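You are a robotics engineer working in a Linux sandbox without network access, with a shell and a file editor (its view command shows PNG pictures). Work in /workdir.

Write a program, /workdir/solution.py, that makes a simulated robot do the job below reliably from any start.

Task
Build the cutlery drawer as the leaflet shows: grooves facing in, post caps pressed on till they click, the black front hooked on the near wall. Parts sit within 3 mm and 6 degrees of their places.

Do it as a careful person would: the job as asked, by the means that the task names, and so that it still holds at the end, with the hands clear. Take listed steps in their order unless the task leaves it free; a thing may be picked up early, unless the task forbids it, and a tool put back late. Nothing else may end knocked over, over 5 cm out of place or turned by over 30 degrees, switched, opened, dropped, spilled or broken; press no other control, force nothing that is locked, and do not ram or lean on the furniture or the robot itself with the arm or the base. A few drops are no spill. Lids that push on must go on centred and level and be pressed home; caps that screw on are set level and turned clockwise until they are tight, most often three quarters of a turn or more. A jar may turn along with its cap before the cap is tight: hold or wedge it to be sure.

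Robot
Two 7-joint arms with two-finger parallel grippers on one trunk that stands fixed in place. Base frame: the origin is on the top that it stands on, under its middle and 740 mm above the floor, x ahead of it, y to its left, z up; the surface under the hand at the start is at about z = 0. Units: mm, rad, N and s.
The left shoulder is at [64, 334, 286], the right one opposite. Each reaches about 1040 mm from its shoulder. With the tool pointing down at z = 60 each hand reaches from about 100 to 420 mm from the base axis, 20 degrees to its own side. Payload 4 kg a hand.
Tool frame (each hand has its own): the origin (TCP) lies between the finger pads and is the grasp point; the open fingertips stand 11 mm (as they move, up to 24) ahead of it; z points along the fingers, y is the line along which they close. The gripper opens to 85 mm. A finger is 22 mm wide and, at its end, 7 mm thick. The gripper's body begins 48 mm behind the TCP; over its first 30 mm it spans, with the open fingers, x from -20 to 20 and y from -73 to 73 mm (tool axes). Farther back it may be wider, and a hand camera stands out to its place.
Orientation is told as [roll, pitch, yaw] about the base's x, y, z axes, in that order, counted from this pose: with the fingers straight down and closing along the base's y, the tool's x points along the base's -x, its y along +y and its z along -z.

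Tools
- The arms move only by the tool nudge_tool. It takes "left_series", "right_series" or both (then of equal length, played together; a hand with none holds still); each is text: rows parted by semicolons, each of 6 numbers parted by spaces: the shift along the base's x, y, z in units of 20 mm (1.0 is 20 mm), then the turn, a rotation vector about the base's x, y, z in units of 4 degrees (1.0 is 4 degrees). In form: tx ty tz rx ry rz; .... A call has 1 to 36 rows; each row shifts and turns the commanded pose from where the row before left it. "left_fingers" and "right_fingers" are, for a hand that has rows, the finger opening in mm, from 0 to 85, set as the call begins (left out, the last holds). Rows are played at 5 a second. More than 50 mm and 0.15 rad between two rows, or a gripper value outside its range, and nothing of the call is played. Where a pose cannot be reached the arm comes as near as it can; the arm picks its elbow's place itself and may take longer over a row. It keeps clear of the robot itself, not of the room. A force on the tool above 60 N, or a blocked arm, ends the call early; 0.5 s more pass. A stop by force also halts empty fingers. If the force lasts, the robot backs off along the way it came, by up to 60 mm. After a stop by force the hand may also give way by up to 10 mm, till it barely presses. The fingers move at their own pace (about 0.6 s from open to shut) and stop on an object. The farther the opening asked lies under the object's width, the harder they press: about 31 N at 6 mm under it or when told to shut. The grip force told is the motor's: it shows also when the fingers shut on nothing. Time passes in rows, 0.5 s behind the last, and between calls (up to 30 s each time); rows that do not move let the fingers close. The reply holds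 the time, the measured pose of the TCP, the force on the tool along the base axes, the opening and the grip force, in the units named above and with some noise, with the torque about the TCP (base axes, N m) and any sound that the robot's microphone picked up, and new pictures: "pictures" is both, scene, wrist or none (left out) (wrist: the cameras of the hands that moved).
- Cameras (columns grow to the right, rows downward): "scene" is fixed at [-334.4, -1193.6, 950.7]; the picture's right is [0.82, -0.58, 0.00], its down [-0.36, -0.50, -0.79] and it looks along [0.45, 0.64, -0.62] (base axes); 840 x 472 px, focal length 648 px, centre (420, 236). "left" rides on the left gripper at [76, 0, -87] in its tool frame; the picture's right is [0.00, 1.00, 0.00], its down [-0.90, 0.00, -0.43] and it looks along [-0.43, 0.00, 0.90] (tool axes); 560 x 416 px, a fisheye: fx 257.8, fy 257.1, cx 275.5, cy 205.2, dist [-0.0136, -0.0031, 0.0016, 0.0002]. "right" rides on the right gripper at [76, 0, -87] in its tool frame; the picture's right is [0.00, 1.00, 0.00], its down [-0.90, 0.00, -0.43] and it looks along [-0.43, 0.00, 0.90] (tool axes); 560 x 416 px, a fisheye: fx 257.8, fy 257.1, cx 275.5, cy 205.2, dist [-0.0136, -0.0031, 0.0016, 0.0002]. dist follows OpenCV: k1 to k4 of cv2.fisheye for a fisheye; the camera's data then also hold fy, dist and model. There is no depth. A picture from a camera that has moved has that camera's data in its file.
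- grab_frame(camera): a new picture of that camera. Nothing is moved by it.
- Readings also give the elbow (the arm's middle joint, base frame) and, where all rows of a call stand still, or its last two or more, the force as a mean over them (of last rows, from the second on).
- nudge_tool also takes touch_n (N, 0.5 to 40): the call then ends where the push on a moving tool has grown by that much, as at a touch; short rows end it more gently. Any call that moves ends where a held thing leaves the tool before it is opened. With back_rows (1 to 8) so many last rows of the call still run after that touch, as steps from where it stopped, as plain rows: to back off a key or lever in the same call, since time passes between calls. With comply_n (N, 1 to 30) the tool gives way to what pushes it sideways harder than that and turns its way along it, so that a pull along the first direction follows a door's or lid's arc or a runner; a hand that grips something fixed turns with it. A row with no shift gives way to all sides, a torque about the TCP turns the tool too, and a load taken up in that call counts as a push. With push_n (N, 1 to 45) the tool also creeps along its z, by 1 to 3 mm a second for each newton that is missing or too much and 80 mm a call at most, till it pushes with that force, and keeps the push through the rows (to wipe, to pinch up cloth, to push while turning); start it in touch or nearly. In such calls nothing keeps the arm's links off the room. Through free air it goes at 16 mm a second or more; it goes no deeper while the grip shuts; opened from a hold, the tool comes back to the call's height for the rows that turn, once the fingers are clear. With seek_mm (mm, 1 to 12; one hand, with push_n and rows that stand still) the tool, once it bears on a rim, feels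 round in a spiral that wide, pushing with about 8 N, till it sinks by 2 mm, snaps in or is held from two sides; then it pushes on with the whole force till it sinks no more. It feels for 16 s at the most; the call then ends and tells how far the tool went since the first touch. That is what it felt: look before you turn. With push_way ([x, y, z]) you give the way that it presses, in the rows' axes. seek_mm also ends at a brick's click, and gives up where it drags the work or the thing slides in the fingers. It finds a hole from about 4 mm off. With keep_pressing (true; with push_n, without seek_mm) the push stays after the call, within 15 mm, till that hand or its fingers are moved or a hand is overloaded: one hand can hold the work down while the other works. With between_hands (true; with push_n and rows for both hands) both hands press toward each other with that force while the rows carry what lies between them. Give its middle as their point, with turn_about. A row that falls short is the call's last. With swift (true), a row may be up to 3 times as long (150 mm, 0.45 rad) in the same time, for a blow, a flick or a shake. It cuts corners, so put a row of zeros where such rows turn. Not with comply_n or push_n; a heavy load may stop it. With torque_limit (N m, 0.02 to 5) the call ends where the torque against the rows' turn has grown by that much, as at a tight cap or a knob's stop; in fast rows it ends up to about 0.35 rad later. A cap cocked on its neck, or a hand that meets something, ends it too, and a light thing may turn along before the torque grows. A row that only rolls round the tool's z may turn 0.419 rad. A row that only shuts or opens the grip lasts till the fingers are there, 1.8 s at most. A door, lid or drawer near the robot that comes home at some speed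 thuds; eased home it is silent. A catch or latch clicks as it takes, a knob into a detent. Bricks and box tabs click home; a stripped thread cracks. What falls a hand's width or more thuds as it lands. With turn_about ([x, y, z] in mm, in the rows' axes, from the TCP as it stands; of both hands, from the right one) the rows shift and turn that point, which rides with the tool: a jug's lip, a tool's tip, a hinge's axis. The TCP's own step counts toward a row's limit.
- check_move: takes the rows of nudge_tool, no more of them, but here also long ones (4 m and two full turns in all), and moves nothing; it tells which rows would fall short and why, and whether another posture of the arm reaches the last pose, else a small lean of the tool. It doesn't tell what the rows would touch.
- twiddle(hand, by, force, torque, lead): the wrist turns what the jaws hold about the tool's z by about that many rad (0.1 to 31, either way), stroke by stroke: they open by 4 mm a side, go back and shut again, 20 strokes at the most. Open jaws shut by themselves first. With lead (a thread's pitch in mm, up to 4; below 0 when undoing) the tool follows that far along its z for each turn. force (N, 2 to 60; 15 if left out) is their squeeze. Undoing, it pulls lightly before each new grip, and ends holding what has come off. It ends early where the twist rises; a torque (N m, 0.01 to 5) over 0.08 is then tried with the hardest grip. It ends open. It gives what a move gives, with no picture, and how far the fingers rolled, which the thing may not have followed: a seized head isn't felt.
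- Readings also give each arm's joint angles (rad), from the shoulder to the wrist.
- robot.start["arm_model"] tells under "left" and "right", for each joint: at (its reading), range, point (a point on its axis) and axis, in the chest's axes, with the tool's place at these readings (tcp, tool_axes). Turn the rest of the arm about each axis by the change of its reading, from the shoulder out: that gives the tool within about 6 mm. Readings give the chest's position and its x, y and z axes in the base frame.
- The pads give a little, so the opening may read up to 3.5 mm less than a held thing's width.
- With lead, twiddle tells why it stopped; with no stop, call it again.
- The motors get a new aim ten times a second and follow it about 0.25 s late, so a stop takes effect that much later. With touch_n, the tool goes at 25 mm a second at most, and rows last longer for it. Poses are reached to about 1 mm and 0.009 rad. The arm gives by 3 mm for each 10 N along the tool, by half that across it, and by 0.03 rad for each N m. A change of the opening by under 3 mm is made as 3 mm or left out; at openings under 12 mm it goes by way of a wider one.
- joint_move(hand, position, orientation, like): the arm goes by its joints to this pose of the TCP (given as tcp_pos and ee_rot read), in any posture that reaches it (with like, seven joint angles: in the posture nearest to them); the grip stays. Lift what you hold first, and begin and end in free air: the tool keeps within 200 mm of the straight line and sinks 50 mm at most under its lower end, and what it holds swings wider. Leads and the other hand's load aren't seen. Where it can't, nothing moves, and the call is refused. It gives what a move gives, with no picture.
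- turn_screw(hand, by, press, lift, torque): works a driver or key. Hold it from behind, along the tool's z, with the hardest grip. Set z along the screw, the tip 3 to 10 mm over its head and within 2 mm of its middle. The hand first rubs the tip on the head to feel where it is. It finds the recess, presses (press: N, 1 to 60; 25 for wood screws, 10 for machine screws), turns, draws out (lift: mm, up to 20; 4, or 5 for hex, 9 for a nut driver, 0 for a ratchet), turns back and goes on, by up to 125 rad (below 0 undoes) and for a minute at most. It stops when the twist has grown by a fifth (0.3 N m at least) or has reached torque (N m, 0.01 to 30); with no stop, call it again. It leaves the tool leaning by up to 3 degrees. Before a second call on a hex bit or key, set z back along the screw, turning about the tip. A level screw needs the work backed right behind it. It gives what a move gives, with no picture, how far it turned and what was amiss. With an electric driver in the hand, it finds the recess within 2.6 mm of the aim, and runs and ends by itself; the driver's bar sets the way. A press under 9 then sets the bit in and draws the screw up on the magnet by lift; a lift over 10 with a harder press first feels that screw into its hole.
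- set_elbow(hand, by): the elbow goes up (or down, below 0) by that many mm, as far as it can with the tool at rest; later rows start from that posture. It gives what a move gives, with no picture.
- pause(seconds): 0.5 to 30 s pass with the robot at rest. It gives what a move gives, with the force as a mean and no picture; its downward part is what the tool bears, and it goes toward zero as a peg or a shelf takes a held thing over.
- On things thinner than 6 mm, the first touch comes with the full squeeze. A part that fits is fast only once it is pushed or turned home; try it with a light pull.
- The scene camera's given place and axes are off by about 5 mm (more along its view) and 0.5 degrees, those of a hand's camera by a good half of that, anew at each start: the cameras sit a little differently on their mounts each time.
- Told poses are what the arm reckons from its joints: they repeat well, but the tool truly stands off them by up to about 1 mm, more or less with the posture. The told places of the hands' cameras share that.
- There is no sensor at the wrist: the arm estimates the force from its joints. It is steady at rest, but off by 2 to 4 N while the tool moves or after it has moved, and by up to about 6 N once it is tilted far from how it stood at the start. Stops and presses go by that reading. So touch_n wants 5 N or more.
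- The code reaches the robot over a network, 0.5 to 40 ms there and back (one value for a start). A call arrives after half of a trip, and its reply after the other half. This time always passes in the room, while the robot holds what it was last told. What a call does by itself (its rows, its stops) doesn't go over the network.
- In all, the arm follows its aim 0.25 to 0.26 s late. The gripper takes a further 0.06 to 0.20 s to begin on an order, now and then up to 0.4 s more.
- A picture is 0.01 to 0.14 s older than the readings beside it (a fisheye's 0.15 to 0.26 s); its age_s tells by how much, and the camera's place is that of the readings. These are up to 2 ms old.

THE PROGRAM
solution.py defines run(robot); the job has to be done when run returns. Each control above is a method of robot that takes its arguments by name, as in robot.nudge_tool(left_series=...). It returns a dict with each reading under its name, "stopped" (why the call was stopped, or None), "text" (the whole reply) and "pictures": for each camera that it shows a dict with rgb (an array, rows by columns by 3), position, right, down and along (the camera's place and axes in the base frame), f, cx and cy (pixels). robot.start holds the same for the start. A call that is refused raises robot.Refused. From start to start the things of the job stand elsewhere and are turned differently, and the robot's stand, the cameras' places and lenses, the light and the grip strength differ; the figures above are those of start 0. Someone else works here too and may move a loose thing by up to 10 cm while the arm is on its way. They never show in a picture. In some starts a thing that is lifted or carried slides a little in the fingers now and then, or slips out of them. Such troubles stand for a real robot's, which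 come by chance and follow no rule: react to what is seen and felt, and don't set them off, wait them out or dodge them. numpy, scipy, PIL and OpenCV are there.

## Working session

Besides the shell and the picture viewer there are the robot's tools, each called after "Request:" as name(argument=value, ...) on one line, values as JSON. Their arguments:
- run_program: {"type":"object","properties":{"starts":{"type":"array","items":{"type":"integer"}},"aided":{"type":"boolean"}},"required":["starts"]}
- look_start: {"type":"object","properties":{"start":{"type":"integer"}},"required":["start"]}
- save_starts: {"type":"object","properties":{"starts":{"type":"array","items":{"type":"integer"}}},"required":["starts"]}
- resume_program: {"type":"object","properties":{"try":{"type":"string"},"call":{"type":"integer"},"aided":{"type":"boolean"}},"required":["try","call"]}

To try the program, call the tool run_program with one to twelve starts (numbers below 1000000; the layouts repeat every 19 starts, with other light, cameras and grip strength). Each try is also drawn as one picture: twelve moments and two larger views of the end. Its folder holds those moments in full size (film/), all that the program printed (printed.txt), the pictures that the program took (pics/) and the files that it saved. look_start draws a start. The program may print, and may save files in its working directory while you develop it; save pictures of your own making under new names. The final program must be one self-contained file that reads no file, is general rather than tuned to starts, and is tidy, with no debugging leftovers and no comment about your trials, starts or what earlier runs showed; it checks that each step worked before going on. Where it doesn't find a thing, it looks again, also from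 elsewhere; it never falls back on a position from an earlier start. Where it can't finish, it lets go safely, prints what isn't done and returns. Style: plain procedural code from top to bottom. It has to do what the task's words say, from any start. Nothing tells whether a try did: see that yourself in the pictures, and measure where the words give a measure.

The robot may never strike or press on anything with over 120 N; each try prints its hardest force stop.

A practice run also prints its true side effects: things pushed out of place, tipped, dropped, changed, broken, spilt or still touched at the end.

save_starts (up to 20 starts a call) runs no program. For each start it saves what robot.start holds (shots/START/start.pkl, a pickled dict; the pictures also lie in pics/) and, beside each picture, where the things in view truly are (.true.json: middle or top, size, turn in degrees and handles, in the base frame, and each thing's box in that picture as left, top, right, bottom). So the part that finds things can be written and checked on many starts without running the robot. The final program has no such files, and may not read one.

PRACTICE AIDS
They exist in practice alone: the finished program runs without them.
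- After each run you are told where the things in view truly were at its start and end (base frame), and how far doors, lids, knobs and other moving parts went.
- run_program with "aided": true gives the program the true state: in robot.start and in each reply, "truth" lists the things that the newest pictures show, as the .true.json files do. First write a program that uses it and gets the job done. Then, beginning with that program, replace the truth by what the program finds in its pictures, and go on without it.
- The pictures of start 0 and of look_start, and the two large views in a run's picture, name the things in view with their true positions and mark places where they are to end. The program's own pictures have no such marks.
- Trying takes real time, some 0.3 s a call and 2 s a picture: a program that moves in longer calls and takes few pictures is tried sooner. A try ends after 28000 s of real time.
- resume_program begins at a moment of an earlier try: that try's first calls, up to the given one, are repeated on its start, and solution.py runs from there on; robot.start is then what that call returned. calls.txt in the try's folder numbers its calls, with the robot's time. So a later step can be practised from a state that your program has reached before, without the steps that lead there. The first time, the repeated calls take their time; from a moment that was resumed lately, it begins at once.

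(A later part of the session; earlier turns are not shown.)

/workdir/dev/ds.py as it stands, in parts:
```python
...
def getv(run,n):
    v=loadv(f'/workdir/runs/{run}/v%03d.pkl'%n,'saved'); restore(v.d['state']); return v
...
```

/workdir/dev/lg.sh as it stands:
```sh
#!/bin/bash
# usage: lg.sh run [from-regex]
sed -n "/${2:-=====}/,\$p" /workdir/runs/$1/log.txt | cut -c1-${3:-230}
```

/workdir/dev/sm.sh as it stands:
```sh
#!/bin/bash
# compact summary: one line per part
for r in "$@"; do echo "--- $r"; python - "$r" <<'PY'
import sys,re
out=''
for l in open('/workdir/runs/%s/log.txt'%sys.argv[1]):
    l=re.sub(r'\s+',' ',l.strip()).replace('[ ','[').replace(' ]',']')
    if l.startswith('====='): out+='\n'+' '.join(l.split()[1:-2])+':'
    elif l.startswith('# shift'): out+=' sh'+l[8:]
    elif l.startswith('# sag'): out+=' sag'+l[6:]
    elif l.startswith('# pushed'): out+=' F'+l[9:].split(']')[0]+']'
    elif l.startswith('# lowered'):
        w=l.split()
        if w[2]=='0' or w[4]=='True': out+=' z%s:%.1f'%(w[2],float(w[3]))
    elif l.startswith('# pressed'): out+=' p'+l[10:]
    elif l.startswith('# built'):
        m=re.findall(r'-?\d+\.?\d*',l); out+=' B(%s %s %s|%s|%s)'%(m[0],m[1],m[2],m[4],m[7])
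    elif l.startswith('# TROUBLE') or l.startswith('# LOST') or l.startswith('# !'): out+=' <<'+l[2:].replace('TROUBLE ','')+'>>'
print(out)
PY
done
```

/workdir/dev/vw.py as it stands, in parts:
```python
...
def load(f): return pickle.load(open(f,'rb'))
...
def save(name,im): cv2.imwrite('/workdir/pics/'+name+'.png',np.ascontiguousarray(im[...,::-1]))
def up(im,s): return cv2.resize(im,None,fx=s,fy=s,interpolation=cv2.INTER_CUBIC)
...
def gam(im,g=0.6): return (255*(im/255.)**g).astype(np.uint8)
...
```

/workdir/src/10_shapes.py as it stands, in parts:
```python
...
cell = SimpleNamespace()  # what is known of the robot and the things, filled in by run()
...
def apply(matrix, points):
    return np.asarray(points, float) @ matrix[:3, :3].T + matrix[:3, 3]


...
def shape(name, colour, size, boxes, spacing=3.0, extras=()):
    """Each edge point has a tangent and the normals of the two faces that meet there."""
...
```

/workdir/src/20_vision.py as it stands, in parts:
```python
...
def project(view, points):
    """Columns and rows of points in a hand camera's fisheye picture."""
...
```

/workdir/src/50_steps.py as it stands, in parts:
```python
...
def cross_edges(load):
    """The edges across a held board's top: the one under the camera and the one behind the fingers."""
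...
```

```bash
cd /workdir && dev/sm.sh 016_start44 016_start47 016_start42 016_start43 016_start49 | cut -c1-400 | grep -v "post cap\|bin:"
```

```text
--- 016_start44

0 long wall 81.6: sh0.74 sag0.92 F[-0.6 1.3] z0:-0.3 B(-0.8 -0. -0.2|0.37|0.96)
1 long wall 134.8: sh-0.49 sag0.74 F[-4.4 1.1] z0:36.8 z0:32.3 z0:27.9 z0:23.7 <<the long wall does not go into its place>> F[1.2 2.4] z0:-1.8 sh0.9 sag0.92 F[-1.2 -2.1] z0:34.0 z0:31.4 z0:27.8 z0:23.8 <<the long wall does not go into its place>> F[0. 0.4] z0:-2.2 sh0.08 sag0.92 F[-0.3 0.5] z0:-0.3 B(0.1 0.2 -0.3|0.41|0.97)
2 short wall 386.9: sh-1.61 sag0.79 F[0. 3.7] z0:-0.8 B(-0.9 -0.2 0.2|-0.21|0.84)
3 short wall 428.6: sh0.17 sag0.59 F[-0.8 3.5] z0:0.2 B(-0.2 -0.4 -0.4|0.02|0.93)
4 long divider 461.3: sh1.17 sag1.66 F[0.1 1.7] z0:29.9 z0:24.4 z0:21.3 z0:20.5 <<the long divider does not go into its place>> z10.0:48.0 z0:46.0 z0:46.2 z0:24.4 z0:23.7 <<the long divider is not clearly seen>> <<the fingers met something on their way to the long divider>> <<the long divider is not clearly seen>> <<the fingers met something on their way to the long divider>> <<the fingers met som
--- 016_start47

0 long wall 80.0: sh0.5 sag0.74 F[1.1 0.9] z0:-0.0 B(-1. -0.3 -0.6|-0.56|0.94)
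1 long wall 131.0: sh-0.08 sag0.74 F[1.4 0.4] z0:0.0 B(0.1 0.5 -0.|0.28|0.98)
2 short wall 169.9: sh-0.09 sag0.81 F[-0.2 1.] z0:0.6 B(-0.5 -0.6 -0.8|-0.06|0.91)
3 short wall 219.1: sh-0.35 sag0.2 F[0.2 2.5] z0:-0.3 B(0.4 -0.1 -1.|0.28|0.93)
4 long divider 253.2: sh0.6 sag1.31 F[0.6 -3.8] z0:28.9 z0:23.0 z0:21.7 z0:19.6 <<the long divider does not go into its place>> z10.0:50.1 z0:46.8 z0:46.0 z0:23.5 z0:23.0 <<the fingers met something on their way to the long divider>> <<the fingers met something on their way to the long divider>> <<the fingers met something on their way to the long divider>> <<the fingers met something on their way
--- 016_start42

0 long wall 78.7: <<the long wall is not in the fingers>> <<LOST [394. 495. 105.]>> sh-0.25 sag0.93 F[-1.9 -1.2] z0:-0.7 B(-0.6 -0.5 -0.9|-0.17|0.96)
1 long wall 148.6: sh0.08 sag0.19 F[1.6 -1.5] z0:-0.5 B(0.2 -0.1 -1.1|0.09|0.95)
2 short wall 188.9: sh1.23 sag0.59 F[-2.4 0.6] z0:-0.1 B(0.3 -0.7 -1.6|-0.06|0.76)
3 short wall 237.4: sh-0.35 sag24.09 sh0.35 sag28.44 sh-0.18 sag0.99 F[-0.5 -0.1] z0:-0.7 B(0. -0.1 -1.4|0.04|0.97)
4 long divider 275.0: <<the long divider is not in the fingers>> <<LOST [451. 494. 105.]>> sh1.2 sag18.26 sh1.37 sag18.29 sh1.03 sag18.27 <<the long divider has slid in the fingers>> z10.0:19.8 z0:19.7 z0:18.6 z0:17.6 z0:16.8 sh0.17 sag0.94 F[1.6 0.8] z0:-0.4 B(0.5 0.1 -1.6|-0.4|0.83)
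5 cross divider 413.9: sh-2.25 sag9.71 sh6.52 sag5.4 sh-2.4 sag9.71 <<the cross divider has slid in the fingers>> F[-0.7 1.1] z0:2.9 sh-7.3 sag2.88 F[-1.3 -0.3] z0:45.1 z0:34.0 z0:32.9 z0:31.0 <<the cross divider does not go into its place>> F[-1.4 -0.1] z0:-1.0 sh3.64 sag1.1 F[-3.2 1.8] z0:20.4 z0:-0.5 B(-0.1 0.1 0.8|-0.01|0.85)
6 cross divider 607.8: sh7.73 sag2.76 F[0.9 -2.5] z0:22.0 z0:20.3 z0:19.4 z0:18.3 <<the cross divider does not go into its place>> F[1. 0.5] z0:3.1 sh0.89 sag0.91 F[0.7 1.3] z0:19.7 z0:-0.9 B(-0.2 -0.2 0.1|-0.13|0.87)
7 cross divider 768.1: sh6.7 sag2.35 F[-0.2 0.7] z0:21.4 z0:20.2 z0:19.3 z0:18.4 <<the cross divider does not go into its place>> F[-1. 2.1] z0:1.9 sh-1.38 sag0.69 F[-2.4 0.2] z0:-0.2 B(-0.3 0.3 1.9|0.69|0.92)
8 bin 903.0: sag0.0 F[0.3 0.7] F[0.9 0.8] z0:-0.5 B(1.2 0.4 2.8|-0.79|1.0)
9 bin 951.4: sag0.0 F[0.4 1.8] F[-2.1 1.9] z0:-0.4 B(-0.5 -1.3 -1.8|-0.63|0.99)
14 front 1224.2: <<the front is not in the fingers>> <<LOST [265. 494. 84.]>> sag0.0 F[1.4 0.2] z0:0.1 B(-0.2 -1.3 0.6|1.23|0.84)
--- 016_start43

0 long wall 82.5: sh0.18 sag0.57 F[-2.8 -1.3] z0:0.1 B(-0.2 -0. -1.2|-0.51|0.96)
1 long wall 133.6: sh1.03 sag0.38 F[1. 1.3] z0:0.1 B(-0.1 -0.1 -0.8|0.52|0.96)
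2 short wall 176.5: sh0.09 sag1.45 F[1.3 1.2] z0:0.0 B(0.2 -0.8 -0.7|-0.05|0.87)
3 short wall 218.3: sh-0.65 sag1.68 F[0.5 -0.1] z0:0.2 B(0.5 -0.1 -0.8|0.11|0.98)
4 long divider 251.9: sh1.17 sag0.96 F[1.2 0.1] z0:-0.0 B(-0.7 -0.1 0.1|-0.08|0.9)
5 cross divider 289.7: sh0.25 sag0.69 F[-1.3 -0.8] z0:-0.0 B(-0. -0.4 2.3|-0.37|0.75)
6 cross divider 325.2: sh0.34 sag0.91 F[0.5 0.9] z0:0.1 B(0. -0.1 1.3|-1.24|0.91)
7 cross divider 360.9: sh4.02 sag1.78 F[-0.9 -1.5] z0:21.1 z0:19.3 z0:16.9 z0:15.3 <<the cross divider does not go into its place>> F[-2.1 0.5] z0:1.1 sh0.08 sag0.45 F[0. -0.3] z0:0.0 B(-0.7 0.4 0.6|1.26|0.92)
8 bin 497.1: sag0.0 F[0.1 1.3] F[0. -1.5] z0:-0.2 B(0.1 -0.5 2.3|-0.1|1.0)
9 bin 542.3: sag0.0 F[-1.1 0.4] F[0.6 -0.6] z0:-0.1 B(-0.5 1.2 -1.4|0.53|1.0)
14 front 739.4: sag0.0 F[0.9 -0.1] z0:0.8 B(0.4 -1.5 0.3|-0.3|0.79)
--- 016_start49

0 long wall 80.1: <<the long wall is not in the fingers>> <<LOST [396. 496. 91.]>> sh-0.08 sag0.55 F[-0.7 0.5] z0:0.0 B(-0. -0.2 -0.8|0.05|0.96)
1 long wall 150.0: <<the long wall is not in the fingers>> <<LOST [342. 495. 98.]>> <<the long wall is not in the fingers>> <<LOST [342. 494. 86.]>> sh0.81 sag0.18 F[-2.7 -0.8] z0:-0.2 B(-0. -0.2 -0.8|0.75|0.98)
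2 short wall 224.4: sh0.5 sag0.0 F[-1.1 -1.1] z0:-0.3 B(-0.7 -1. -1.8|0.2|0.9)
3 short wall 265.6: sh-0.5 sag0.2 F[-1.1 1.1] z0:-0.3 B(0.6 -0.6 -0.6|0.14|0.93)
4 long divider 298.9: sh0.75 sag2.7 F[-0.6 0.4] z0:4.2 B(-0.1 0.1 0.7|-0.62|0.87)
5 cross divider 336.5: sh-0.31 sag0.23 F[0.8 -0.2] z0:46.1 z0:32.3 z0:26.0 z0:21.8 <<the cross divider does not go into its place>> F[2.6 -1.2] z0:-2.6 sh0.16 sag0.45 F[0.1 -0.3] z0:-0.3 B(-0.4 -1.1 1.1|0.01|0.91)
6 cross divider 479.3: sh0.16 sag0.45 F[-0.3 0.5] z0:19.1 z0:-0.9 B(0.1 0.6 -1.2|-0.55|0.9)
7 cross divider 529.1: sh-1.18 sag0.45 F[-0.3 -0.5] z0:-0.7 B(-0.3 -0.5 -0.8|1.54|0.94)
8 bin 562.9: sag0.0 F[-1.1 0.8] F[-0.2 0.3] z0:-0.5 B(-0.5 -0.6 -0.6|0.37|0.98)
9 bin 621.6: <<the bin is not in the fingers>> <<LOST [471. -186. 100.]>> sag0.0 F[-2.4 -0.3] F[-0.3 -0.2] z0:-0.5 B(0.4 0.1 -1.4|0.41|1.0)
14 front 929.5: sag0.0 F[0.5 0.5] z0:0.2 B(0.1 -1.4 0.4|0.82|0.83)
```

```bash
cd /workdir && dev/lg.sh 016_start44 "===== 1 long" 215 | head -62 | grep -v "^#  *elbow"; echo; dev/lg.sh 016_start44 "===== 4 long" 215 | head -42
```

```text
===== 1 long wall 134.8 cpu 18
  137.5 l 9 to [340.9 494.2 168. ] err [-0.4  1.  -0.2] [-0.2  0.1 -0.2] F [2.5, -0.2, 3.5] M [-0.02, 0.45, 0.26] w 45.2 E 53  
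  view 18 approach 
# near 0.8 0.96
# pre long wall left [340.5  495.15   4.1    0.     0.     1.57] [  0.    0.  -58.3   0.    0.    0. ] 10.0
  139.5 l 2 to [340.5 495.1 122.4] err [-0.8 -0.  -0.4] [-0.1  0.1 -0.1] F [1.9, 0.0, 5.2] M [-0.15, 0.19, 0.2] w 28.4 E 68  
  140.5 l 2 to [340.5 495.1  92.4] err [-0.1 -0.1 -0.4] [-0.1  0.1 -0.1] F [1.4, -0.4, 2.6] M [0.13, 0.18, 0.18] w 28.4 E 72  
  142.2 l 6 to [340.5 495.1  62.4] err [ 0.1 -0.2  0.5] [-0.1  0.1 -0.1] F [3.7, 1.4, 3.6] M [-0.18, 0.5, 0.24] w 28.4 E 70 {'touch_n': 7} 
  143.8 l 3 to [340.5 495.1  62.4] err [ 0.1 -0.3  0.5] [-0.1  0.1 -0.1] F [3.7, 1.3, 3.8] M [-0.18, 0.51, 0.29] w 10.0 E 70  
  145.7 l 6 to [340.5 495.1 162.4] err [ 0.1 -0.4  0.8] [-0.1  0.1 -0.1] F [3.1, 0.7, 1.2] M [-0.27, 0.4, 0.1] w 10.0 E 58  
  148.0 l 9 to [327.6 390.8 167. ] err [ 0.  -0.2  0.2] [ 0.  -0.1 -0.1] F [0.1, 3.0, 1.1] M [-0.57, -0.09, 0.21] w 10.0 E 16  
  150.4 l 9 to [313.  273.4 167. ] err [ 0.7  0.5 -0.2] [-0.2 -0.3 -0.2] F [1.0, 1.9, 1.4] M [-0.34, 0.17, 0.2] w 10.0 E 1  
  152.7 l 9 to [300.1 169.1 153.8] err [-0.1  0.6  0.1] [-0.3  0.1  0.1] F [2.5, -0.2, 1.6] M [0.0, 0.3, 0.15] w 10.0 E 13  
  view 19 take_aim true-est [-1.6 -0.  -0.4] tilt 1 foot [95.0, 156.0]
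# held [0.   0.98 0.  ] [0.   0.   0.13] 90 0.92
# shift -0.49
# sag 0.74
# drawer [ 0.4 -0.4 -0. ] [0.   0.   0.12] 553 0.85 [-1.3  0.3]
  155.1 l 5 to [301.5 168.  133.6] err [0.3 0.4 0.7] [-0.2  0.2 -0.2] F [3.2, -1.0, 1.6] M [0.14, 0.39, 0.11] w 10.0 E 10 {'touch_n': 12} 
# lowered 60 63.22 False
  165.7 l 48 to [301.5 168.  121.6] err [-0.   0.5  0.5] [-0.3  0.1  0. ] F [-1.2, 0.1, 5.5] M [-0.18, 0.32, 0.21] w 10.0 E 12  
# pushed [-4.4  1.1] -8.98
  167.3 l 10 to [300.2 168.   73.6] err [ 1.2  1.2 34.3] [-0. -0.  0.] F [-0.2, 1.3, 2.8] M [-0.26, 0.14, 0.09] w 10.0 E 12 {'touch_n': 12} ['stopped in row 5 (left hand): the force on the tool changed by as much as
# lowered 0 36.81 True
  178.0 l 48 to [300.2 168.  101.9] err [ 0.9 -0.   1.9] [ 0.4  0.1 -0.1] F [0.8, 3.5, 8.9] M [0.1, 0.26, 0.21] w 10.0 E 13  
  179.1 l 6 to [300.2 168.   73.6] err [ 0.8  0.1 29.8] [ 0.1 -0.  -0.2] F [1.1, 1.0, 2.3] M [-0.27, 0.23, 0.18] w 10.0 E 14 {'touch_n': 12} ['stopped in row 3 (left hand): the force on the tool changed by as much a
# lowered 0 32.31 True
  189.8 l 48 to [300.2 168.   97.4] err [ 0.1 -0.7  4.5] [ 0.3 -0.2  0.3] F [2.4, 4.2, 13.8] M [-0.22, 0.17, 0.04] w 10.0 E 14  
  190.9 l 5 to [300.2 168.   73.6] err [-0.4 -0.6 25.4] [-0.  -0.1  0.2] F [1.0, 0.4, 0.9] M [0.23, 0.12, 0.14] w 10.0 E 15 {'touch_n': 12} ['stopped in row 3 (left hand): the force on the tool changed by as much as
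# lowered 0 27.91 True
  201.6 l 48 to [300.2 168.   93. ] err [ 1.3 -0.9  3.3] [ 0.3 -0.   0. ] F [0.1, 3.1, 7.5] M [0.04, 0.04, 0.15] w 10.0 E 16  
  202.7 l 4 to [300.2 168.   73.6] err [ 1.3 -1.1 21.2] [ 0.1 -0.1  0. ] F [-0.2, 0.1, -0.1] M [-0.05, -0.05, 0.28] w 10.0 E 16 {'touch_n': 12} ['stopped in row 2 (left hand): the force on the tool changed by as muc
# lowered 0 23.71 True
  213.4 l 48 to [300.2 168.   88.8] err [-0.4 -0.4  5.4] [ 0.3  0.1 -0.1] F [-1.1, 1.7, 15.1] M [-0.15, 0.01, 0.26] w 10.0 E 18  
# TROUBLE the long wall does not go into its place
  215.9 l 10 to [300.2 168.  187.9] err [-0.6 -0.2  1.6] [ 0.2  0.2 -0.1] F [0.7, 1.0, 0.0] M [-0.15, 0.07, 0.16] w 10.0 E 12  
  218.3 l 9 to [314.4 285.8 187.9] err [ 0.1 -0.1  1. ] [-0.2 -0.   0.2] F [0.4, 0.0, 1.8] M [0.06, 0.08, 0.14] w 10.0 E 4  
  220.4 l 8 to [327.  390.6 187.9] err [-0.3  0.1  0.9] [ 0.  -0.4 -0.3] F [3.2, 0.6, 1.8] M [-0.18, 0.28, 0.11] w 10.0 E 5  
  222.5 l 8 to [339.6 495.3 187.9] err [0.3 0.4 1.1] [-0.2 -0.3  0.1] F [3.3, -0.2, 3.6] M [0.17, 0.38, 0.17] w 10.0 E 38  
  223.9 l 4 to [339.6 495.3 112.9] err [-0.2 -0.5  0.3] [-0.2 -0.2 -0.1] F [1.8, 0.5, 1.6] M [-0.13, 0.19, 0.25] w 10.0 E 56  
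  226.0 l 8 to [339.6 495.3  75.4] err [ 0.6 -0.2  0.2] [ 0.1  0.2 -0. ] F [2.3, -0.7, 3.7] M [0.18, 0.37, 0.31] w 10.0 E 58 {'touch_n': 12} 
# lowered 10.0 12.7 False
  236.7 l 48 to [339.6 495.3  63.4] err [0.1 0.4 1.1] [-0.1 -0.3 -0.2] F [3.5, 1.7, 2.7] M [-0.54, 0.09, 0.19] w 10.0 E 56  
# pushed [1.2 2.4] -8.4
  237.5 l 1 to [339.6 496.   65.4] err [ 0.2 -0.5 -0.4] [ 0.2 -0.2 -0.2] F [2.1, 2.3, 0.3] M [-0.48, 0.09, 0.17] w 10.0 E 56 {'touch_n': 12} 
  238.6 l 3 to [339.6 496.   59.9] err [ 0.2 -0.   1.2] [-0.  -0.2 -0.2] F [1.9, 2.3, 4.0] M [-0.34, -0.04, 0.24] w 10.0 E 55 {'touch_n': 10} 
# lowered 0 -1.8 False
  239.7 l 3 to [339.8 496.   61.1] err [ 0.   0.  -0.1] [-0.  0.  0.] F [2.1, 0.5, 2.9] M [-0.01, 0.18, 0.15] w 28.4 E 55  
  240.9 l 3 to [339.8 496.  101.1] err [0.1 0.1 0.6] [-0.  -0.1  0. ] F [-0.5, 0.2, 2.7] M [-0.12, -0.06, 0.26] w 28.4 E 57  
  242.0 l 3 to [339.9 496.1 130. ] err [-0.1  0.3  0.6] [ 0.1 -0.2 -0.1] F [-0.3, -0.6, 4.0] M [0.02, -0.23, 0.04] w 28.4 E 52  
  242.8 l 1 to [340.5 495.1 168.2] err [ 0.2 -0.1 -0.2] [ 0.3 -0.1  0.3] F [2.4, 0.3, 0.0] M [-0.17, 0.32, 0.13] w 45.2 E 44  
  view 20 approach 
# near 0.78 0.96
# pre long wall left [339.89 497.26   4.1    0.     0.     1.57] [  0.    0.  -58.3   0.    0.    0. ] 10.0
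  244.9 l 2 to [339.9 497.3 122.4] err [-1.3 -0.1 -0.5] [-0.2  0.1  0.2] F [0.9, 0.3, 1.6] M [-0.19, 0.17, 0.19] w 28.4 E 55  
  245.8 l 2 to [339.9 497.3  92.4] err [-0.1 -0.6 -0.7] [-0.2  0.1  0.2] F [0.5, 1.3, 4.3] M [-0.31, -0.02, 0.16] w 28.4 E 58  
  247.6 l 6 to [339.9 497.3  62.4] err [-0.5 -0.2  0.1] [-0.2  0.   0.2] F [1.4, -0.6, 2.5] M [0.12, 0.18, 0.23] w 28.4 E 56 {'touch_n': 7} 
  249.1 l 3 to [339.9 497.3  62.4] err [-0.2 -0.1  0. ] [-0.1 -0.1 -0.3] F [2.8, -0.9, 2.6] M [0.18, 0.09, 0.17] w 10.0 E 56  
  251.0 l 6 to [339.9 497.3 162.4] err [-0.5 -0.1  0.6] [-0.1 -0.1 -0.2] F [1.9, 0.3, 0.8] M [-0.18, 0.13, 0.3] w 10.0 E 46  
  253.4 l 9 to [327.2 392.2 166.5] err [-0.8 -0.7 -0. ] [ 0.1 -0.  -0.2] F [1.0, 1.6, 1.6] M [-0.23, 0.16, 0.27] w 10.0 E 10  
  255.7 l 9 to [312.8 273.9 166.5] err [-0.5 -0.3  0.5] [-0.4 -0.1 -0.3] F [1.3, 0.7, 0.7] M [-0.19, 0.14, 0.21] w 10.0 E 4  
  258.1 l 9 to [300.1 168.8 153.3] err [-0.5  0.8  0.4] [-0.2  0.3 -0.2] F [1.1, 0.7, 2.1] M [-0.26, 0.19, 0.19] w 10.0 E 21  

===== 4 long divider 461.3 cpu 21
  463.6 l 7 to [411.1 316.3 175.2] err [-0.4  0.4  0.3] [ 0.  -0.2  0.2] F [2.1, 1.7, 2.4] M [-0.38, 0.17, 0.18] w 45.2 E 80  
# elbow [-1. 80.  9.]
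  466.7 l 6 to [450.9 494.4 153.9] err [-0.4  0.6  0.8] [-0.3  0.2  0.2] F [2.7, -0.6, 2.2] M [0.17, 0.25, 0.19] w 45.2 E 97  
  view 31 approach 
# near 0.69 0.92
# pre long divider left [450.36 494.42   3.98   0.     0.     1.57] [  0.     0.   -42.26   0.     0.     0.  ] 6.0
  468.8 l 2 to [450.4 494.4 106.2] err [-0.6 -0.3 -0.4] [0.1 0.1 0.3] F [1.0, 1.1, 2.3] M [-0.24, 0.03, 0.2] w 26.0 E 101  
  469.7 l 2 to [450.4 494.4  74.2] err [-0.3 -0.3 -0.1] [0.2 0.1 0.3] F [1.4, 0.9, 3.6] M [-0.26, 0.01, 0.14] w 26.0 E 102  
  471.5 l 6 to [450.4 494.4  46.2] err [-0.5 -0.5 -0.2] [0.1 0.1 0.3] F [1.1, 1.7, 3.9] M [-0.26, 0.08, 0.03] w 26.0 E 100 {'touch_n': 7} 
  473.2 l 3 to [450.4 494.4  46.2] err [-0.3 -0.5 -0. ] [0.1 0.1 0.3] F [1.2, 1.6, 3.9] M [-0.21, 0.12, 0.04] w 6.0 E 100  
  475.0 l 6 to [450.4 494.4 146.2] err [-0.8 -0.5  0.5] [0.2 0.1 0.3] F [2.1, 1.4, 0.4] M [-0.28, 0.34, 0.2] w 6.0 E 100  
# elbow [-44.  89.  17.]
  479.2 l 10 to [390.1 167.8 137.2] err [ 0.4 -0.5  0.1] [-0.2  0.  -0.2] F [2.0, 1.3, 2.4] M [-0.16, 0.16, 0.16] w 6.0 E 14  
  view 32 take_aim true-est [ 0.6  0.6 -0.2] tilt 0 foot [95.0, 138.0]
# held [ 0.   -0.25  0.  ] [0.  0.  0.2] 83 0.94
# shift 1.17
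# sag 1.66
# drawer [ 0.3  1.1 -0.1] [-0.01 -0.    0.02] 912 0.84 [-0.9 -0.5 -0.2  0.1 -1.   0.1  0.   0. ]
  481.4 l 4 to [391.2 167.6 117.6] err [ 0.1  1.1 -0.5] [-0.2  0.  -0.2] F [1.4, 0.6, 2.7] M [-0.23, 0.12, 0.1] w 6.0 E 15 {'touch_n': 12} 
# lowered 60 62.67 False
  492.1 l 48 to [391.2 167.6 104.9] err [ 0.2 -0.9 -0.1] [-0.2 -0.1 -0. ] F [1.5, 2.3, 7.8] M [-0.61, 0.33, 0.15] w 6.0 E 16  
# pushed [0.1 1.7] -9.64
  494.1 l 10 to [391.2 167.6  57.6] err [ 0.4 -2.2 26.7] [-0.3 -0.4 -0.3] F [1.5, -1.4, 2.4] M [-0.16, 0.02, 0.22] w 6.0 E 16 {'touch_n': 12} ['stopped in row 7 (left hand): the force on the tool changed by as much 
# lowered 0 29.86 True
  504.8 l 48 to [391.2 167.6  78.3] err [0.4 2.1 2.7] [0.1 0.4 0.5] F [1.1, 2.2, 5.4] M [-0.41, 0.06, 0.12] w 6.0 E 18  
  506.0 l 5 to [391.2 167.6  57.6] err [ 0.1  2.  21.2] [0.5 0.6 0.4] F [1.7, 1.0, 0.1] M [-0.15, 0.04, 0.33] w 6.0 E 20 {'touch_n': 12} ['stopped in row 3 (left hand): the force on the tool changed by as much as wa
# lowered 0 24.39 True
  516.7 l 48 to [391.2 167.6  72.8] err [-0.5  1.1  5.2] [-0.6 -0.4  0.1] F [-0.1, 3.0, 14.1] M [-0.49, 0.04, 0.36] w 6.0 E 19  
  517.8 l 4 to [391.2 167.6  57.6] err [-0.6  1.4 18.1] [-0.1 -0.2  0.2] F [1.6, 1.5, 0.7] M [-0.3, 0.05, 0.27] w 6.0 E 20 {'touch_n': 12} ['stopped in row 3 (left hand): the force on the tool changed by as much as 
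# lowered 0 21.27 True
  528.5 l 48 to [391.2 167.6  69.7] err [0.2 0.5 5.6] [-0.3 -0.1 -0. ] F [2.3, 3.3, 13.3] M [-0.3, 0.34, 0.27] w 6.0 E 21  
  529.7 l 3 to [391.2 167.6  57.6] err [-0.3  0.6 17.3] [-0.2  0.   0.1] F [1.4, 0.9, 4.1] M [0.0, 0.35, 0.22] w 6.0 E 22 {'touch_n': 12} ['stopped in row 3 (left hand): the force on the tool changed by as much as w
# lowered 0 20.47 True
  540.4 l 48 to [391.2 167.6  68.9] err [-0.1  0.1  4.6] [-0.5  0.1 -0.3] F [-0.5, 1.3, 11.5] M [-0.25, 0.32, 0.48] w 6.0 E 22  
# TROUBLE the long divider does not go into its place
  543.2 l 11 to [391.2 167.6 171.2] err [-0.7 -0.2  0.5] [ 0.1  0.2 -0.2] F [0.3, 0.9, -9.9] M [-0.12, 0.04, 0.11] w 6.0 E 20  
  546.1 l 8 to [450.4 492.7 171.2] err [ 0.9 -1.3  0.8] [ 0.5 -0.1 -0. ] F [-0.6, 2.9, -9.1] M [-0.5, 0.0, 0.21] w 6.0 E 43  
  547.5 l 4 to [450.4 492.7  96.2] err [-0.3 -1.   0. ] [-0.2  0.2 -0.3] F [1.1, 1.4, -6.0] M [-0.39, 0.17, 0.06] w 6.0 E 48  
  548.7 l 8 to [450.4 492.7  59.4] err [ 0.4 -1.7 34.8] [ 0.2  0.2 -0.1] F [-0.2, 1.1, -6.3] M [-0.08, 0.18, 0.16] w 6.0 E 49 {'touch_n': 12} ['stopped in row 3 (left hand): the force on the tool changed by as much 
# lowered 10.0 48.01 True
  559.4 l 48 to [450.4 492.7  88.2] err [-0.3  1.3  6.5] [-0.5 -0.1 -0. ] F [2.2, 1.1, 7.7] M [-0.33, 0.41, 0.09] w 6.0 E 47  
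```

```bash
cd /workdir && cat dev/ev.py; python - <<'E'
import pickle
d=pickle.load(open('/workdir/runs/016_start44/v032.pkl','rb'))
for t in d['truth'][:30]: print(t)
E
```

```text
# offline evaluation of the vision steps on recorded aided runs: ev.py what [runs]
exec(open('/workdir/dev/ds.py').read())
import collections, multiprocessing as mp
def trace(*a): pass
PATCH=os.environ.get('PATCH')
if PATCH: exec(open(PATCH).read())
def recal(run):
    import hashlib,inspect
    key='/tmp/cal_%s_%s.pkl'%(run,os.environ.get('CAL','0'))
    if os.path.exists(key) and 'stock' not in WHAT:
        M,D,cell.white=pickle.load(open(key,'rb')); return None,M,D
    r=recal_(run); pickle.dump((r[1],r[2],cell.white),open(key,'wb')); return r
def recal_(run):
    s=pickle.load(open(f'/workdir/runs/{run}/s00.pkl','rb')); restore(s)
    cell.mount={h:np.eye(4) for h in HANDS}; cell.loose=[]; cell.built=[]
    V=[loadv(f'/workdir/runs/{run}/v%03d.pkl'%n) for _,n,tag,*r in index([run])[:20] if tag=='look_over']
    V=[v for v in V if not v.d['state']['loose']]; D={}
    for h in HANDS[::-1]:
        calibrate(h,[v for v in V if v.hand==h]); D[h]=cell.drawer
    return V,dict(cell.mount),D
def short(f): return ''.join(w[0] for w in f.name.split())
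def one(run):
    out=[]; V,M,D=recal(run); white=dict(cell.white)
    def get(n):
        v=getv(run,n); v.camera=v.told@M[v.hand]; cell.mount=M; cell.drawer_for=D; cell.drawer=D[v.hand]; return v
    if 'stock' in WHAT:
        cell.leaflets=leaflet_edge(V); take_stock(V, cell.drawer @ pose(-100, -40), (620, 1300))
        T={}
        for v in V:
            for t in v.d['truth'] or []: T[t['name'],tuple(t['centre'])]=t
        for p in cell.loose:
            c=apply(p.at,(0,0,p.form.size[2]/2)); C=[t for t in T.values() if t['name']==TN[p.form]]
            if not C: continue
            t=min(C,key=lambda t:np.linalg.norm(t['centre']-c)); e=unpose(between(true_pose(t),p.at))
            yaw=wrap(e[5]) if p.form is FRONT or p.form.cuts else wrap(2*e[5])/2*(p.form is not CAP)
            out.append(('stock '+short(p.form),run,0,[*e[:3],yaw/DEG,p.score]))
        out.append(('stock count',run,0,[15-len(cell.loose)]))
    last=None; cur=None
    for _,n,tag,lf,nb,tr,z in index([run]):
        prev,cur=cur,tag; first=last!=n-1; last=n if tag in('enter','press_on','take_aim') else None
        if not tr: continue
        if tag=='approach' and 'near' in WHAT:
            v=get(n); form=WANT[nb]
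            if FORMSEL and short(form) not in FORMSEL or not in_stock(form): continue
            p=min(in_stock(form),key=lambda p:np.linalg.norm(p.at[:2,3]-v.tool[:2,3])); t=true_of(v,form,p.at)
            if not t or t['tilt']>3 or np.linalg.norm(np.array(t['centre'][:2])-p.at[:2,3])>100: continue
            Q=[]; _m=measure
            def m2(part,views): Q.append(_m(part,views)); return Q[-1]
            globals()['measure']=m2; ok=find_near(p,v); globals()['measure']=_m
            t=true_of(v,form,p.at); tp=true_pose(t); e=unpose(between(tp,p.at))
            yaw=wrap(e[5]) if form is FRONT or form.cuts else wrap(2*e[5])/2*(form is not CAP)
            d=(p.at[:3,3]-tp[:3,3])@pose(rz=heading(v.tool))[:3,:3]
            out.append(('near '+short(form),run,n,[*d,yaw/DEG,Q[-1] if Q else 0,99*(not ok)]))
        if tag in('enter','press_on','take_aim') and first and 'hand' in WHAT:
            v=get(n); l=cell.load
            if FORMSEL and short(l.form) not in FORMSEL: continue
            t=true_of(v,l.form,v.tool@l.held); Dt=[t for t in v.d['truth'] if t['name']=='drawer bottom']
            if not Dt or not t or t['tilt']>20: continue
            sight_load(l,v); s=[sag(l,v)] if l.form in BOARDS else [0]
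            tp=true_pose(t); ep=(v.tool@l.held)[:3,3]-tp[:3,3]
            dr=sight_drawer(v,[(l.form,v.tool@l.held)])[0][1]
            ed=apply(dr,l.seat[:3,3])-apply(pose(*Dt[0]['centre'][:2]),l.seat[:3,3])
            Rm=pose(rz=heading(v.tool))[:3,:3]
            if abs(ep[2])<3 and t['tilt']<2: out.append(('hand '+short(l.form),run,n,[*(ep@Rm)[:2],*((ed-ep)@Rm)[:2],s[0],s[-1]]))
        if tag in('look_over',) and 'built' in WHAT and prev in('enter','press_on','take_aim') and lf is None:
            l=getv(run,n-1) and cell.load; v=get(n)
            if FORMSEL and short(l.form) not in FORMSEL: continue
            t=true_of(v,l.form,cell.drawer@l.seat); good=t and np.linalg.norm(true_pose(t)[:3,3]-(cell.drawer@l.seat)[:3,3])<5
            R=[]; globals()['trace']=lambda *a: R.append(a); ok=seen_seated(v,l.form,l.seat); globals()['trace']=lambda *a: None
            if good: out.append(('built '+short(l.form),run,n,[*R[-1][1],R[-1][2][1],R[-1][4],99*(not ok)]))
            else: print('unseated',run,n,l.form.name,ok,R[-1])
    return out
WHAT=sys.argv[1].split(','); FORMSEL=os.environ.get('F','').split()
if __name__=='__main__':
    runs=sys.argv[2:] or R15+[r for r in R13 if index([r])[0][5]]
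    with mp.Pool(2) as P: rows=sum(P.map(one,runs,1),[])
    B=collections.defaultdict(list)
    for r in rows: B[r[0]].append(r)
    np.set_printoptions(precision=2)
    for k in sorted(B):
        E=np.array([r[3] for r in B[k]]); med=np.median(E,0); mad=1.48*np.median(np.abs(E-med),0)
        print('%-10s n=%d med'%(k,len(E)),med,'mad',mad,'min',E.min(0),'max',E.max(0))
        for r,e in zip(B[k],E):
            if (np.abs(e-med)>np.maximum(float(os.environ.get('TH',2.2)),3*mad)).any(): print('      ',r[1],r[2],e)
{'name': 'long drawer wall', 'centre': [301.0, 170.0, 42.0], 'size': [245.0, 10.0, 60.0], 'yaw': 90.0, 'tilt': 0, 'foot_top_z': [12.0, 72.0]}
{'name': 'short drawer wall', 'centre': [391.0, 40.0, 42.0], 'size': [165.0, 10.0, 60.0], 'yaw': 180.0, 'tilt': 0, 'foot_top_z': [12.0, 72.0]}
{'name': 'drawer bin', 'centre': [290.0, -308.0, 28.0], 'size': [55.0, 79.0, 56.0], 'yaw': -108.0, 'tilt': 0, 'foot_top_z': [0.0, 56.0]}
{'name': 'long drawer wall', 'centre': [481.0, 169.0, 42.0], 'size': [245.0, 10.0, 60.0], 'yaw': -90.0, 'tilt': 0, 'foot_top_z': [12.0, 72.0]}
{'name': 'short drawer wall', 'centre': [391.0, 300.0, 42.0], 'size': [165.0, 10.0, 60.0], 'yaw': 0.0, 'tilt': 0, 'foot_top_z': [12.0, 72.0]}
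{'name': 'drawer bin', 'centre': [455.0, -91.0, 28.0], 'size': [55.0, 79.0, 56.0], 'yaw': 21.0, 'tilt': 0, 'foot_top_z': [0.0, 56.0]}
{'name': 'long divider', 'centre': [390.0, 169.0, 116.0], 'size': [257.0, 6.0, 42.0], 'yaw': -90.0, 'tilt': 0, 'foot_top_z': [95.0, 138.0]}
{'name': 'cross divider', 'centre': [310.0, -118.0, 25.0], 'size': [177.0, 6.0, 42.0], 'yaw': 0.0, 'tilt': 0, 'foot_top_z': [4.0, 46.0]}
{'name': 'cross divider', 'centre': [310.0, -162.0, 25.0], 'size': [177.0, 6.0, 42.0], 'yaw': 0.0, 'tilt': 0, 'foot_top_z': [4.0, 46.0]}
{'name': 'cross divider', 'centre': [310.0, -206.0, 25.0], 'size': [177.0, 6.0, 42.0], 'yaw': 0.0, 'tilt': 0, 'foot_top_z': [4.0, 46.0]}
{'name': 'hook-on drawer front', 'centre': [262.0, 495.0, 44.0], 'size': [284.0, 65.0, 80.0], 'yaw': -90.0, 'tilt': 0, 'foot_top_z': [4.0, 84.0]}
{'name': 'post cap', 'centre': [225.0, 283.0, 8.0], 'size': [24.0, 24.0, 15.0], 'yaw': -93.0, 'tilt': 0, 'foot_top_z': [0.0, 15.0]}
{'name': 'post cap', 'centre': [200.0, 222.0, 8.0], 'size': [24.0, 24.0, 15.0], 'yaw': -83.0, 'tilt': 0, 'foot_top_z': [0.0, 15.0]}
{'name': 'post cap', 'centre': [261.0, 240.0, 8.0], 'size': [24.0, 24.0, 15.0], 'yaw': -92.0, 'tilt': 0, 'foot_top_z': [0.0, 15.0]}
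{'name': 'post cap', 'centre': [164.0, 103.0, 8.0], 'size': [24.0, 24.0, 15.0], 'yaw': -114.0, 'tilt': 0, 'foot_top_z': [0.0, 15.0]}
{'name': 'drawer bottom', 'centre': [390.0, 170.0, 40.0], 'size': [284.0, 204.0, 80.0], 'yaw': -90.0, 'tilt': 0, 'foot_top_z': [0.0, 80.0]}
```

```bash
cd /workdir && for r in 42 43 48 50; do echo == $r; grep -E "=====|take_aim|# shift|# sag|# pre " runs/016_start$r/log.txt | sed -n '/===== 5/,/===== 8/p' | sed 's/# pre cross divider//; s/  */ /g' | awk '/^=====/{print;next} /^# sag/{print line, $0; line=""; next} {line=line " " $0}' | cut -c1-220; done
```

```text
== 42
===== 5 cross divider 413.9 cpu 25
  left [ 310.09 -204.75 4. 0. 0. 0. ] [-20.8 0. -45.69 -0.25 0. -3.13] 6.0  view 43 take_aim true-est [ 0.4 -0.2 -4.1] tilt 3 foot [86.0, 138.0] # shift -2.25 # sag 9.71
  view 44 take_aim true-est [-2.2 -2.5 -3.8] tilt 3 foot [96.0, 148.0] # shift 6.52 # sag 5.4
  view 45 take_aim true-est [ 6.6 -2.5 -4.4] tilt 3 foot [96.0, 149.0] # shift -2.4 # sag 9.71
  left [ 310.81 -117.09 4.01 0. 0. -0. ] [-20.8 0. -45.69 -0.25 0. -3.13] 6.0  view 47 take_aim true-est [-0.9 -0.9 -0.1] tilt 0 foot [95.0, 137.0] # shift -7.3 # sag 2.88
  left [ 301.33 -117.59 4.02 0. 0. -0.01] [-20.8 0. -45.69 -0.25 0. -3.13] 6.0  view 49 take_aim true-est [-0.3 -0.6 0.4] tilt 0 foot [96.0, 138.0] # shift 3.64 # sag 1.1
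===== 6 cross divider 607.8 cpu 27
  left [ 310.46 -204.55 4.02 0. 0. 0.01] [-20.8 0. -45.69 -0.25 0. -3.13] 6.0  view 52 take_aim true-est [-2.4 0. 0.5] tilt 0 foot [95.0, 138.0] # shift 7.73 # sag 2.76
  left [ 319.23 -204.49 3.99 0. 0. 0. ] [-20.8 0. -45.69 -0.25 0. -3.13] 6.0  view 54 take_aim true-est [-2. -0.2 0.1] tilt 0 foot [95.0, 138.0] # shift 0.89 # sag 0.91
===== 7 cross divider 768.1 cpu 29
  left [ 310.01 -162.04 4. 0. 0. 0. ] [ 20.8 0. -45.69 0. -0.16 -0. ] 6.0  view 57 take_aim true-est [ 0.2 -0.1 -0. ] tilt 0 foot [96.0, 138.0] # shift 6.7 # sag 2.35
  left [ 302.6 -162.53 4.01 0. 0. -0.01] [ 20.8 0. -45.69 0. -0.16 -0. ] 6.0  view 59 take_aim true-est [-0.3 -0.2 0.3] tilt 0 foot [96.0, 138.0] # shift -1.38 # sag 0.69
===== 8 bin 903.0 cpu 30
== 43
===== 5 cross divider 289.7 cpu 21
  left [259.88 -69.1 4. 0. 0. -0. ] [ 20.8 0. -45.69 0. -0.16 -0. ] 6.0  view 31 take_aim true-est [0.5 0.2 0.3] tilt 0 foot [96.0, 138.0] # shift 0.25 # sag 0.69
===== 6 cross divider 325.2 cpu 22
  left [ 259.59 -112.87 4.01 0. 0. -0.01] [ 20.8 0. -45.69 0. -0.16 -0. ] 6.0  view 34 take_aim true-est [ 0.8 -0.2 -0.1] tilt 0 foot [95.0, 137.0] # shift 0.34 # sag 0.91
===== 7 cross divider 360.9 cpu 22
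  left [ 260.55 -156.58 4. 0. 0. -0. ] [ 20.8 0. -45.69 0. -0.16 -0. ] 6.0  view 37 take_aim true-est [-0.8 -0.5 0.3] tilt 0 foot [96.0, 138.0] # shift 4.02 # sag 1.78
  left [ 255.26 -156.46 4. 0. 0. -0.02] [ 20.8 0. -45.69 0. -0.16 -0. ] 6.0  view 39 take_aim true-est [-0. 0.5 -0.5] tilt 0 foot [95.0, 138.0] # shift 0.08 # sag 0.45
===== 8 bin 497.1 cpu 24
== 48
===== 5 cross divider 280.6 cpu 21
  left [ 310.26 -207.31 4.03 0. 0. 0. ] [-20.8 0. -45.69 -0.25 0. -3.13] 6.0  view 31 take_aim true-est [-0.7 0.9 -0.1] tilt 0 foot [95.0, 137.0] # shift -0.34 # sag 0.69
===== 6 cross divider 325.3 cpu 22
  left [ 310.53 -119.26 4.01 0. 0. -0. ] [-20.8 0. -45.69 -0.25 0. -3.13] 6.0  view 34 take_aim true-est [ 0.2 -0. 0. ] tilt 0 foot [95.0, 137.0] # shift 1.27 # sag 0.0
===== 7 cross divider 374.7 cpu 22
  left [ 310.6 -163.04 4. 0. 0. -0. ] [ 20.8 0. -45.69 0. -0.16 -0. ] 6.0  view 37 take_aim true-est [-1.5 0.3 0. ] tilt 0 foot [96.0, 138.0] # shift -0.08 # sag 2.24
===== 8 bin 422.9 cpu 23
== 50
===== 5 cross divider 280.3 cpu 21
  left [ 310.82 -205.04 4.01 0. 0. -0. ] [-20.8 0. -45.69 -0.25 0. -3.13] 6.0  view 31 take_aim true-est [-1.1 0.3 -0.4] tilt 0 foot [95.0, 137.0] # shift 0.0 # sag 1.38
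===== 6 cross divider 326.3 cpu 22
  left [ 310.89 -161.51 4. 0. 0. -0. ] [-20.8 0. -45.69 -0.25 0. -3.13] 6.0  view 34 take_aim true-est [-2.4 -0.3 -0.6] tilt 0 foot [95.0, 138.0] # shift 1.23 # sag 0.92
===== 7 cross divider 368.1 cpu 23
  left [ 309.35 -117.31 4. 0. 0. -0. ] [ 20.8 0. -45.69 0. -0.16 -0. ] 6.0  view 37 take_aim true-est [-0. -0.2 -0. ] tilt 0 foot [96.0, 138.0] # shift -0.57 # sag 0.92
===== 8 bin 403.0 cpu 24
```

```bash
cd /workdir && cat dev/vw.py | head -30; cat > dev/x7.py <<'E'
exec(open('/workdir/dev/ds.py').read())
ims=[]
for run,n in [('016_start42',47),('016_start42',49),('016_start42',52),('016_start42',57),('016_start43',37),('016_start43',34),('016_start42',59),('016_start48',37)]:
    v=getv(run,n); l=cell.load; at=v.tool@l.held
    e=cross_edges(l)
    im=gam(up(v.u8,3),0.8).copy()
    for k in e:
        for u in project(v,apply(at,k[:,0])): cv2.circle(im,(int((u[0]+.5)*3),int((u[1]+.5)*3)),1,(255,0,255),-1)
    c=project(v,apply(at,e[0][:,0])).mean(0)
    x=int(c[0]*3); ims.append(im[max(0,int(c[1]*3)-150):int(c[1]*3)+650,x-90:x+90]); print(c, ims[-1].shape)
h=min(i.shape[0] for i in ims)
save('a',np.hstack([i[:h] for i in ims]))
E
python dev/x7.py; ls pics | head
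```

```text
import sys,pickle,cv2,numpy as np,glob,os
def load(f): return pickle.load(open(f,'rb'))
def rays(pic,uv):
    uv=np.asarray(uv,float)
    x=(uv[...,0]-pic['cx'])/pic['f']; y=(uv[...,1]-pic['cy'])/pic.get('fy',pic['f'])
    if 'dist' in pic:
        k=pic['dist']; td=np.hypot(x,y); t=td.copy()
        for _ in range(8): t=td/(1+k[0]*t**2+k[1]*t**4+k[2]*t**6+k[3]*t**8)
        s=np.sin(t)/np.maximum(td,1e-9); d=np.stack([x*s,y*s,np.cos(t)],-1)
    else: d=np.stack([x,y,np.ones_like(x)],-1)
    return d@np.array([pic['right'],pic['down'],pic['along']])
def proj(pic,P):
    c=(np.asarray(P,float)-pic['position'])@np.array([pic['right'],pic['down'],pic['along']]).T
    if 'dist' in pic:
        k=pic['dist']; r=np.hypot(c[...,0],c[...,1]); t=np.arctan2(r,c[...,2])
        s=t*(1+k[0]*t**2+k[1]*t**4+k[2]*t**6+k[3]*t**8)/np.maximum(r,1e-9)
        return np.stack([c[...,0]*s*pic['f']+pic['cx'],c[...,1]*s*pic['fy']+pic['cy']],-1)
    return np.stack([c[...,0]/c[...,2]*pic['f']+pic['cx'],c[...,1]/c[...,2]*pic['f']+pic['cy']],-1)
def plane(pic,o,eu,ev,w,h,res):
    u,v=np.meshgrid(np.arange(int(w/res))*res,np.arange(int(h/res))*res)
    P=np.array(o,float)+u[...,None]*np.array(eu,float)+v[...,None]*np.array(ev,float)
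    m=proj(pic,P).astype(np.float32)
    return cv2.remap(np.ascontiguousarray(pic['rgb']),m[...,0],m[...,1],cv2.INTER_CUBIC)
def save(name,im): cv2.imwrite('/workdir/pics/'+name+'.png',np.ascontiguousarray(im[...,::-1]))
def up(im,s): return cv2.resize(im,None,fx=s,fy=s,interpolation=cv2.INTER_CUBIC)
def grid(ims,n):
    h=max(i.shape[0] for i in ims); w=max(i.shape[1] for i in ims)
    G=np.zeros((h*((len(ims)+n-1)//n),w*n,3),np.uint8)
    for k,i in enumerate(ims): G[(k//n)*h:(k//n)*h+i.shape[0],(k%n)*w:(k%n)*w+i.shape[1]]=i
    return G
[272.34990372 111.89528395] (800, 180, 3)
[271.74872075 112.93488665] (800, 180, 3)
[273.88398009 114.73498564] (800, 180, 3)
[273.13610063 114.48088341] (800, 180, 3)
[274.62555861 116.53961631] (800, 180, 3)
[274.53764008 114.48177447] (800, 180, 3)
[273.21391629 114.5860185 ] (800, 180, 3)
[265.63436486 125.51067944] (800, 180, 3)
a.png
a1.png
a2.png
b.png
m1.png
m2.png
```

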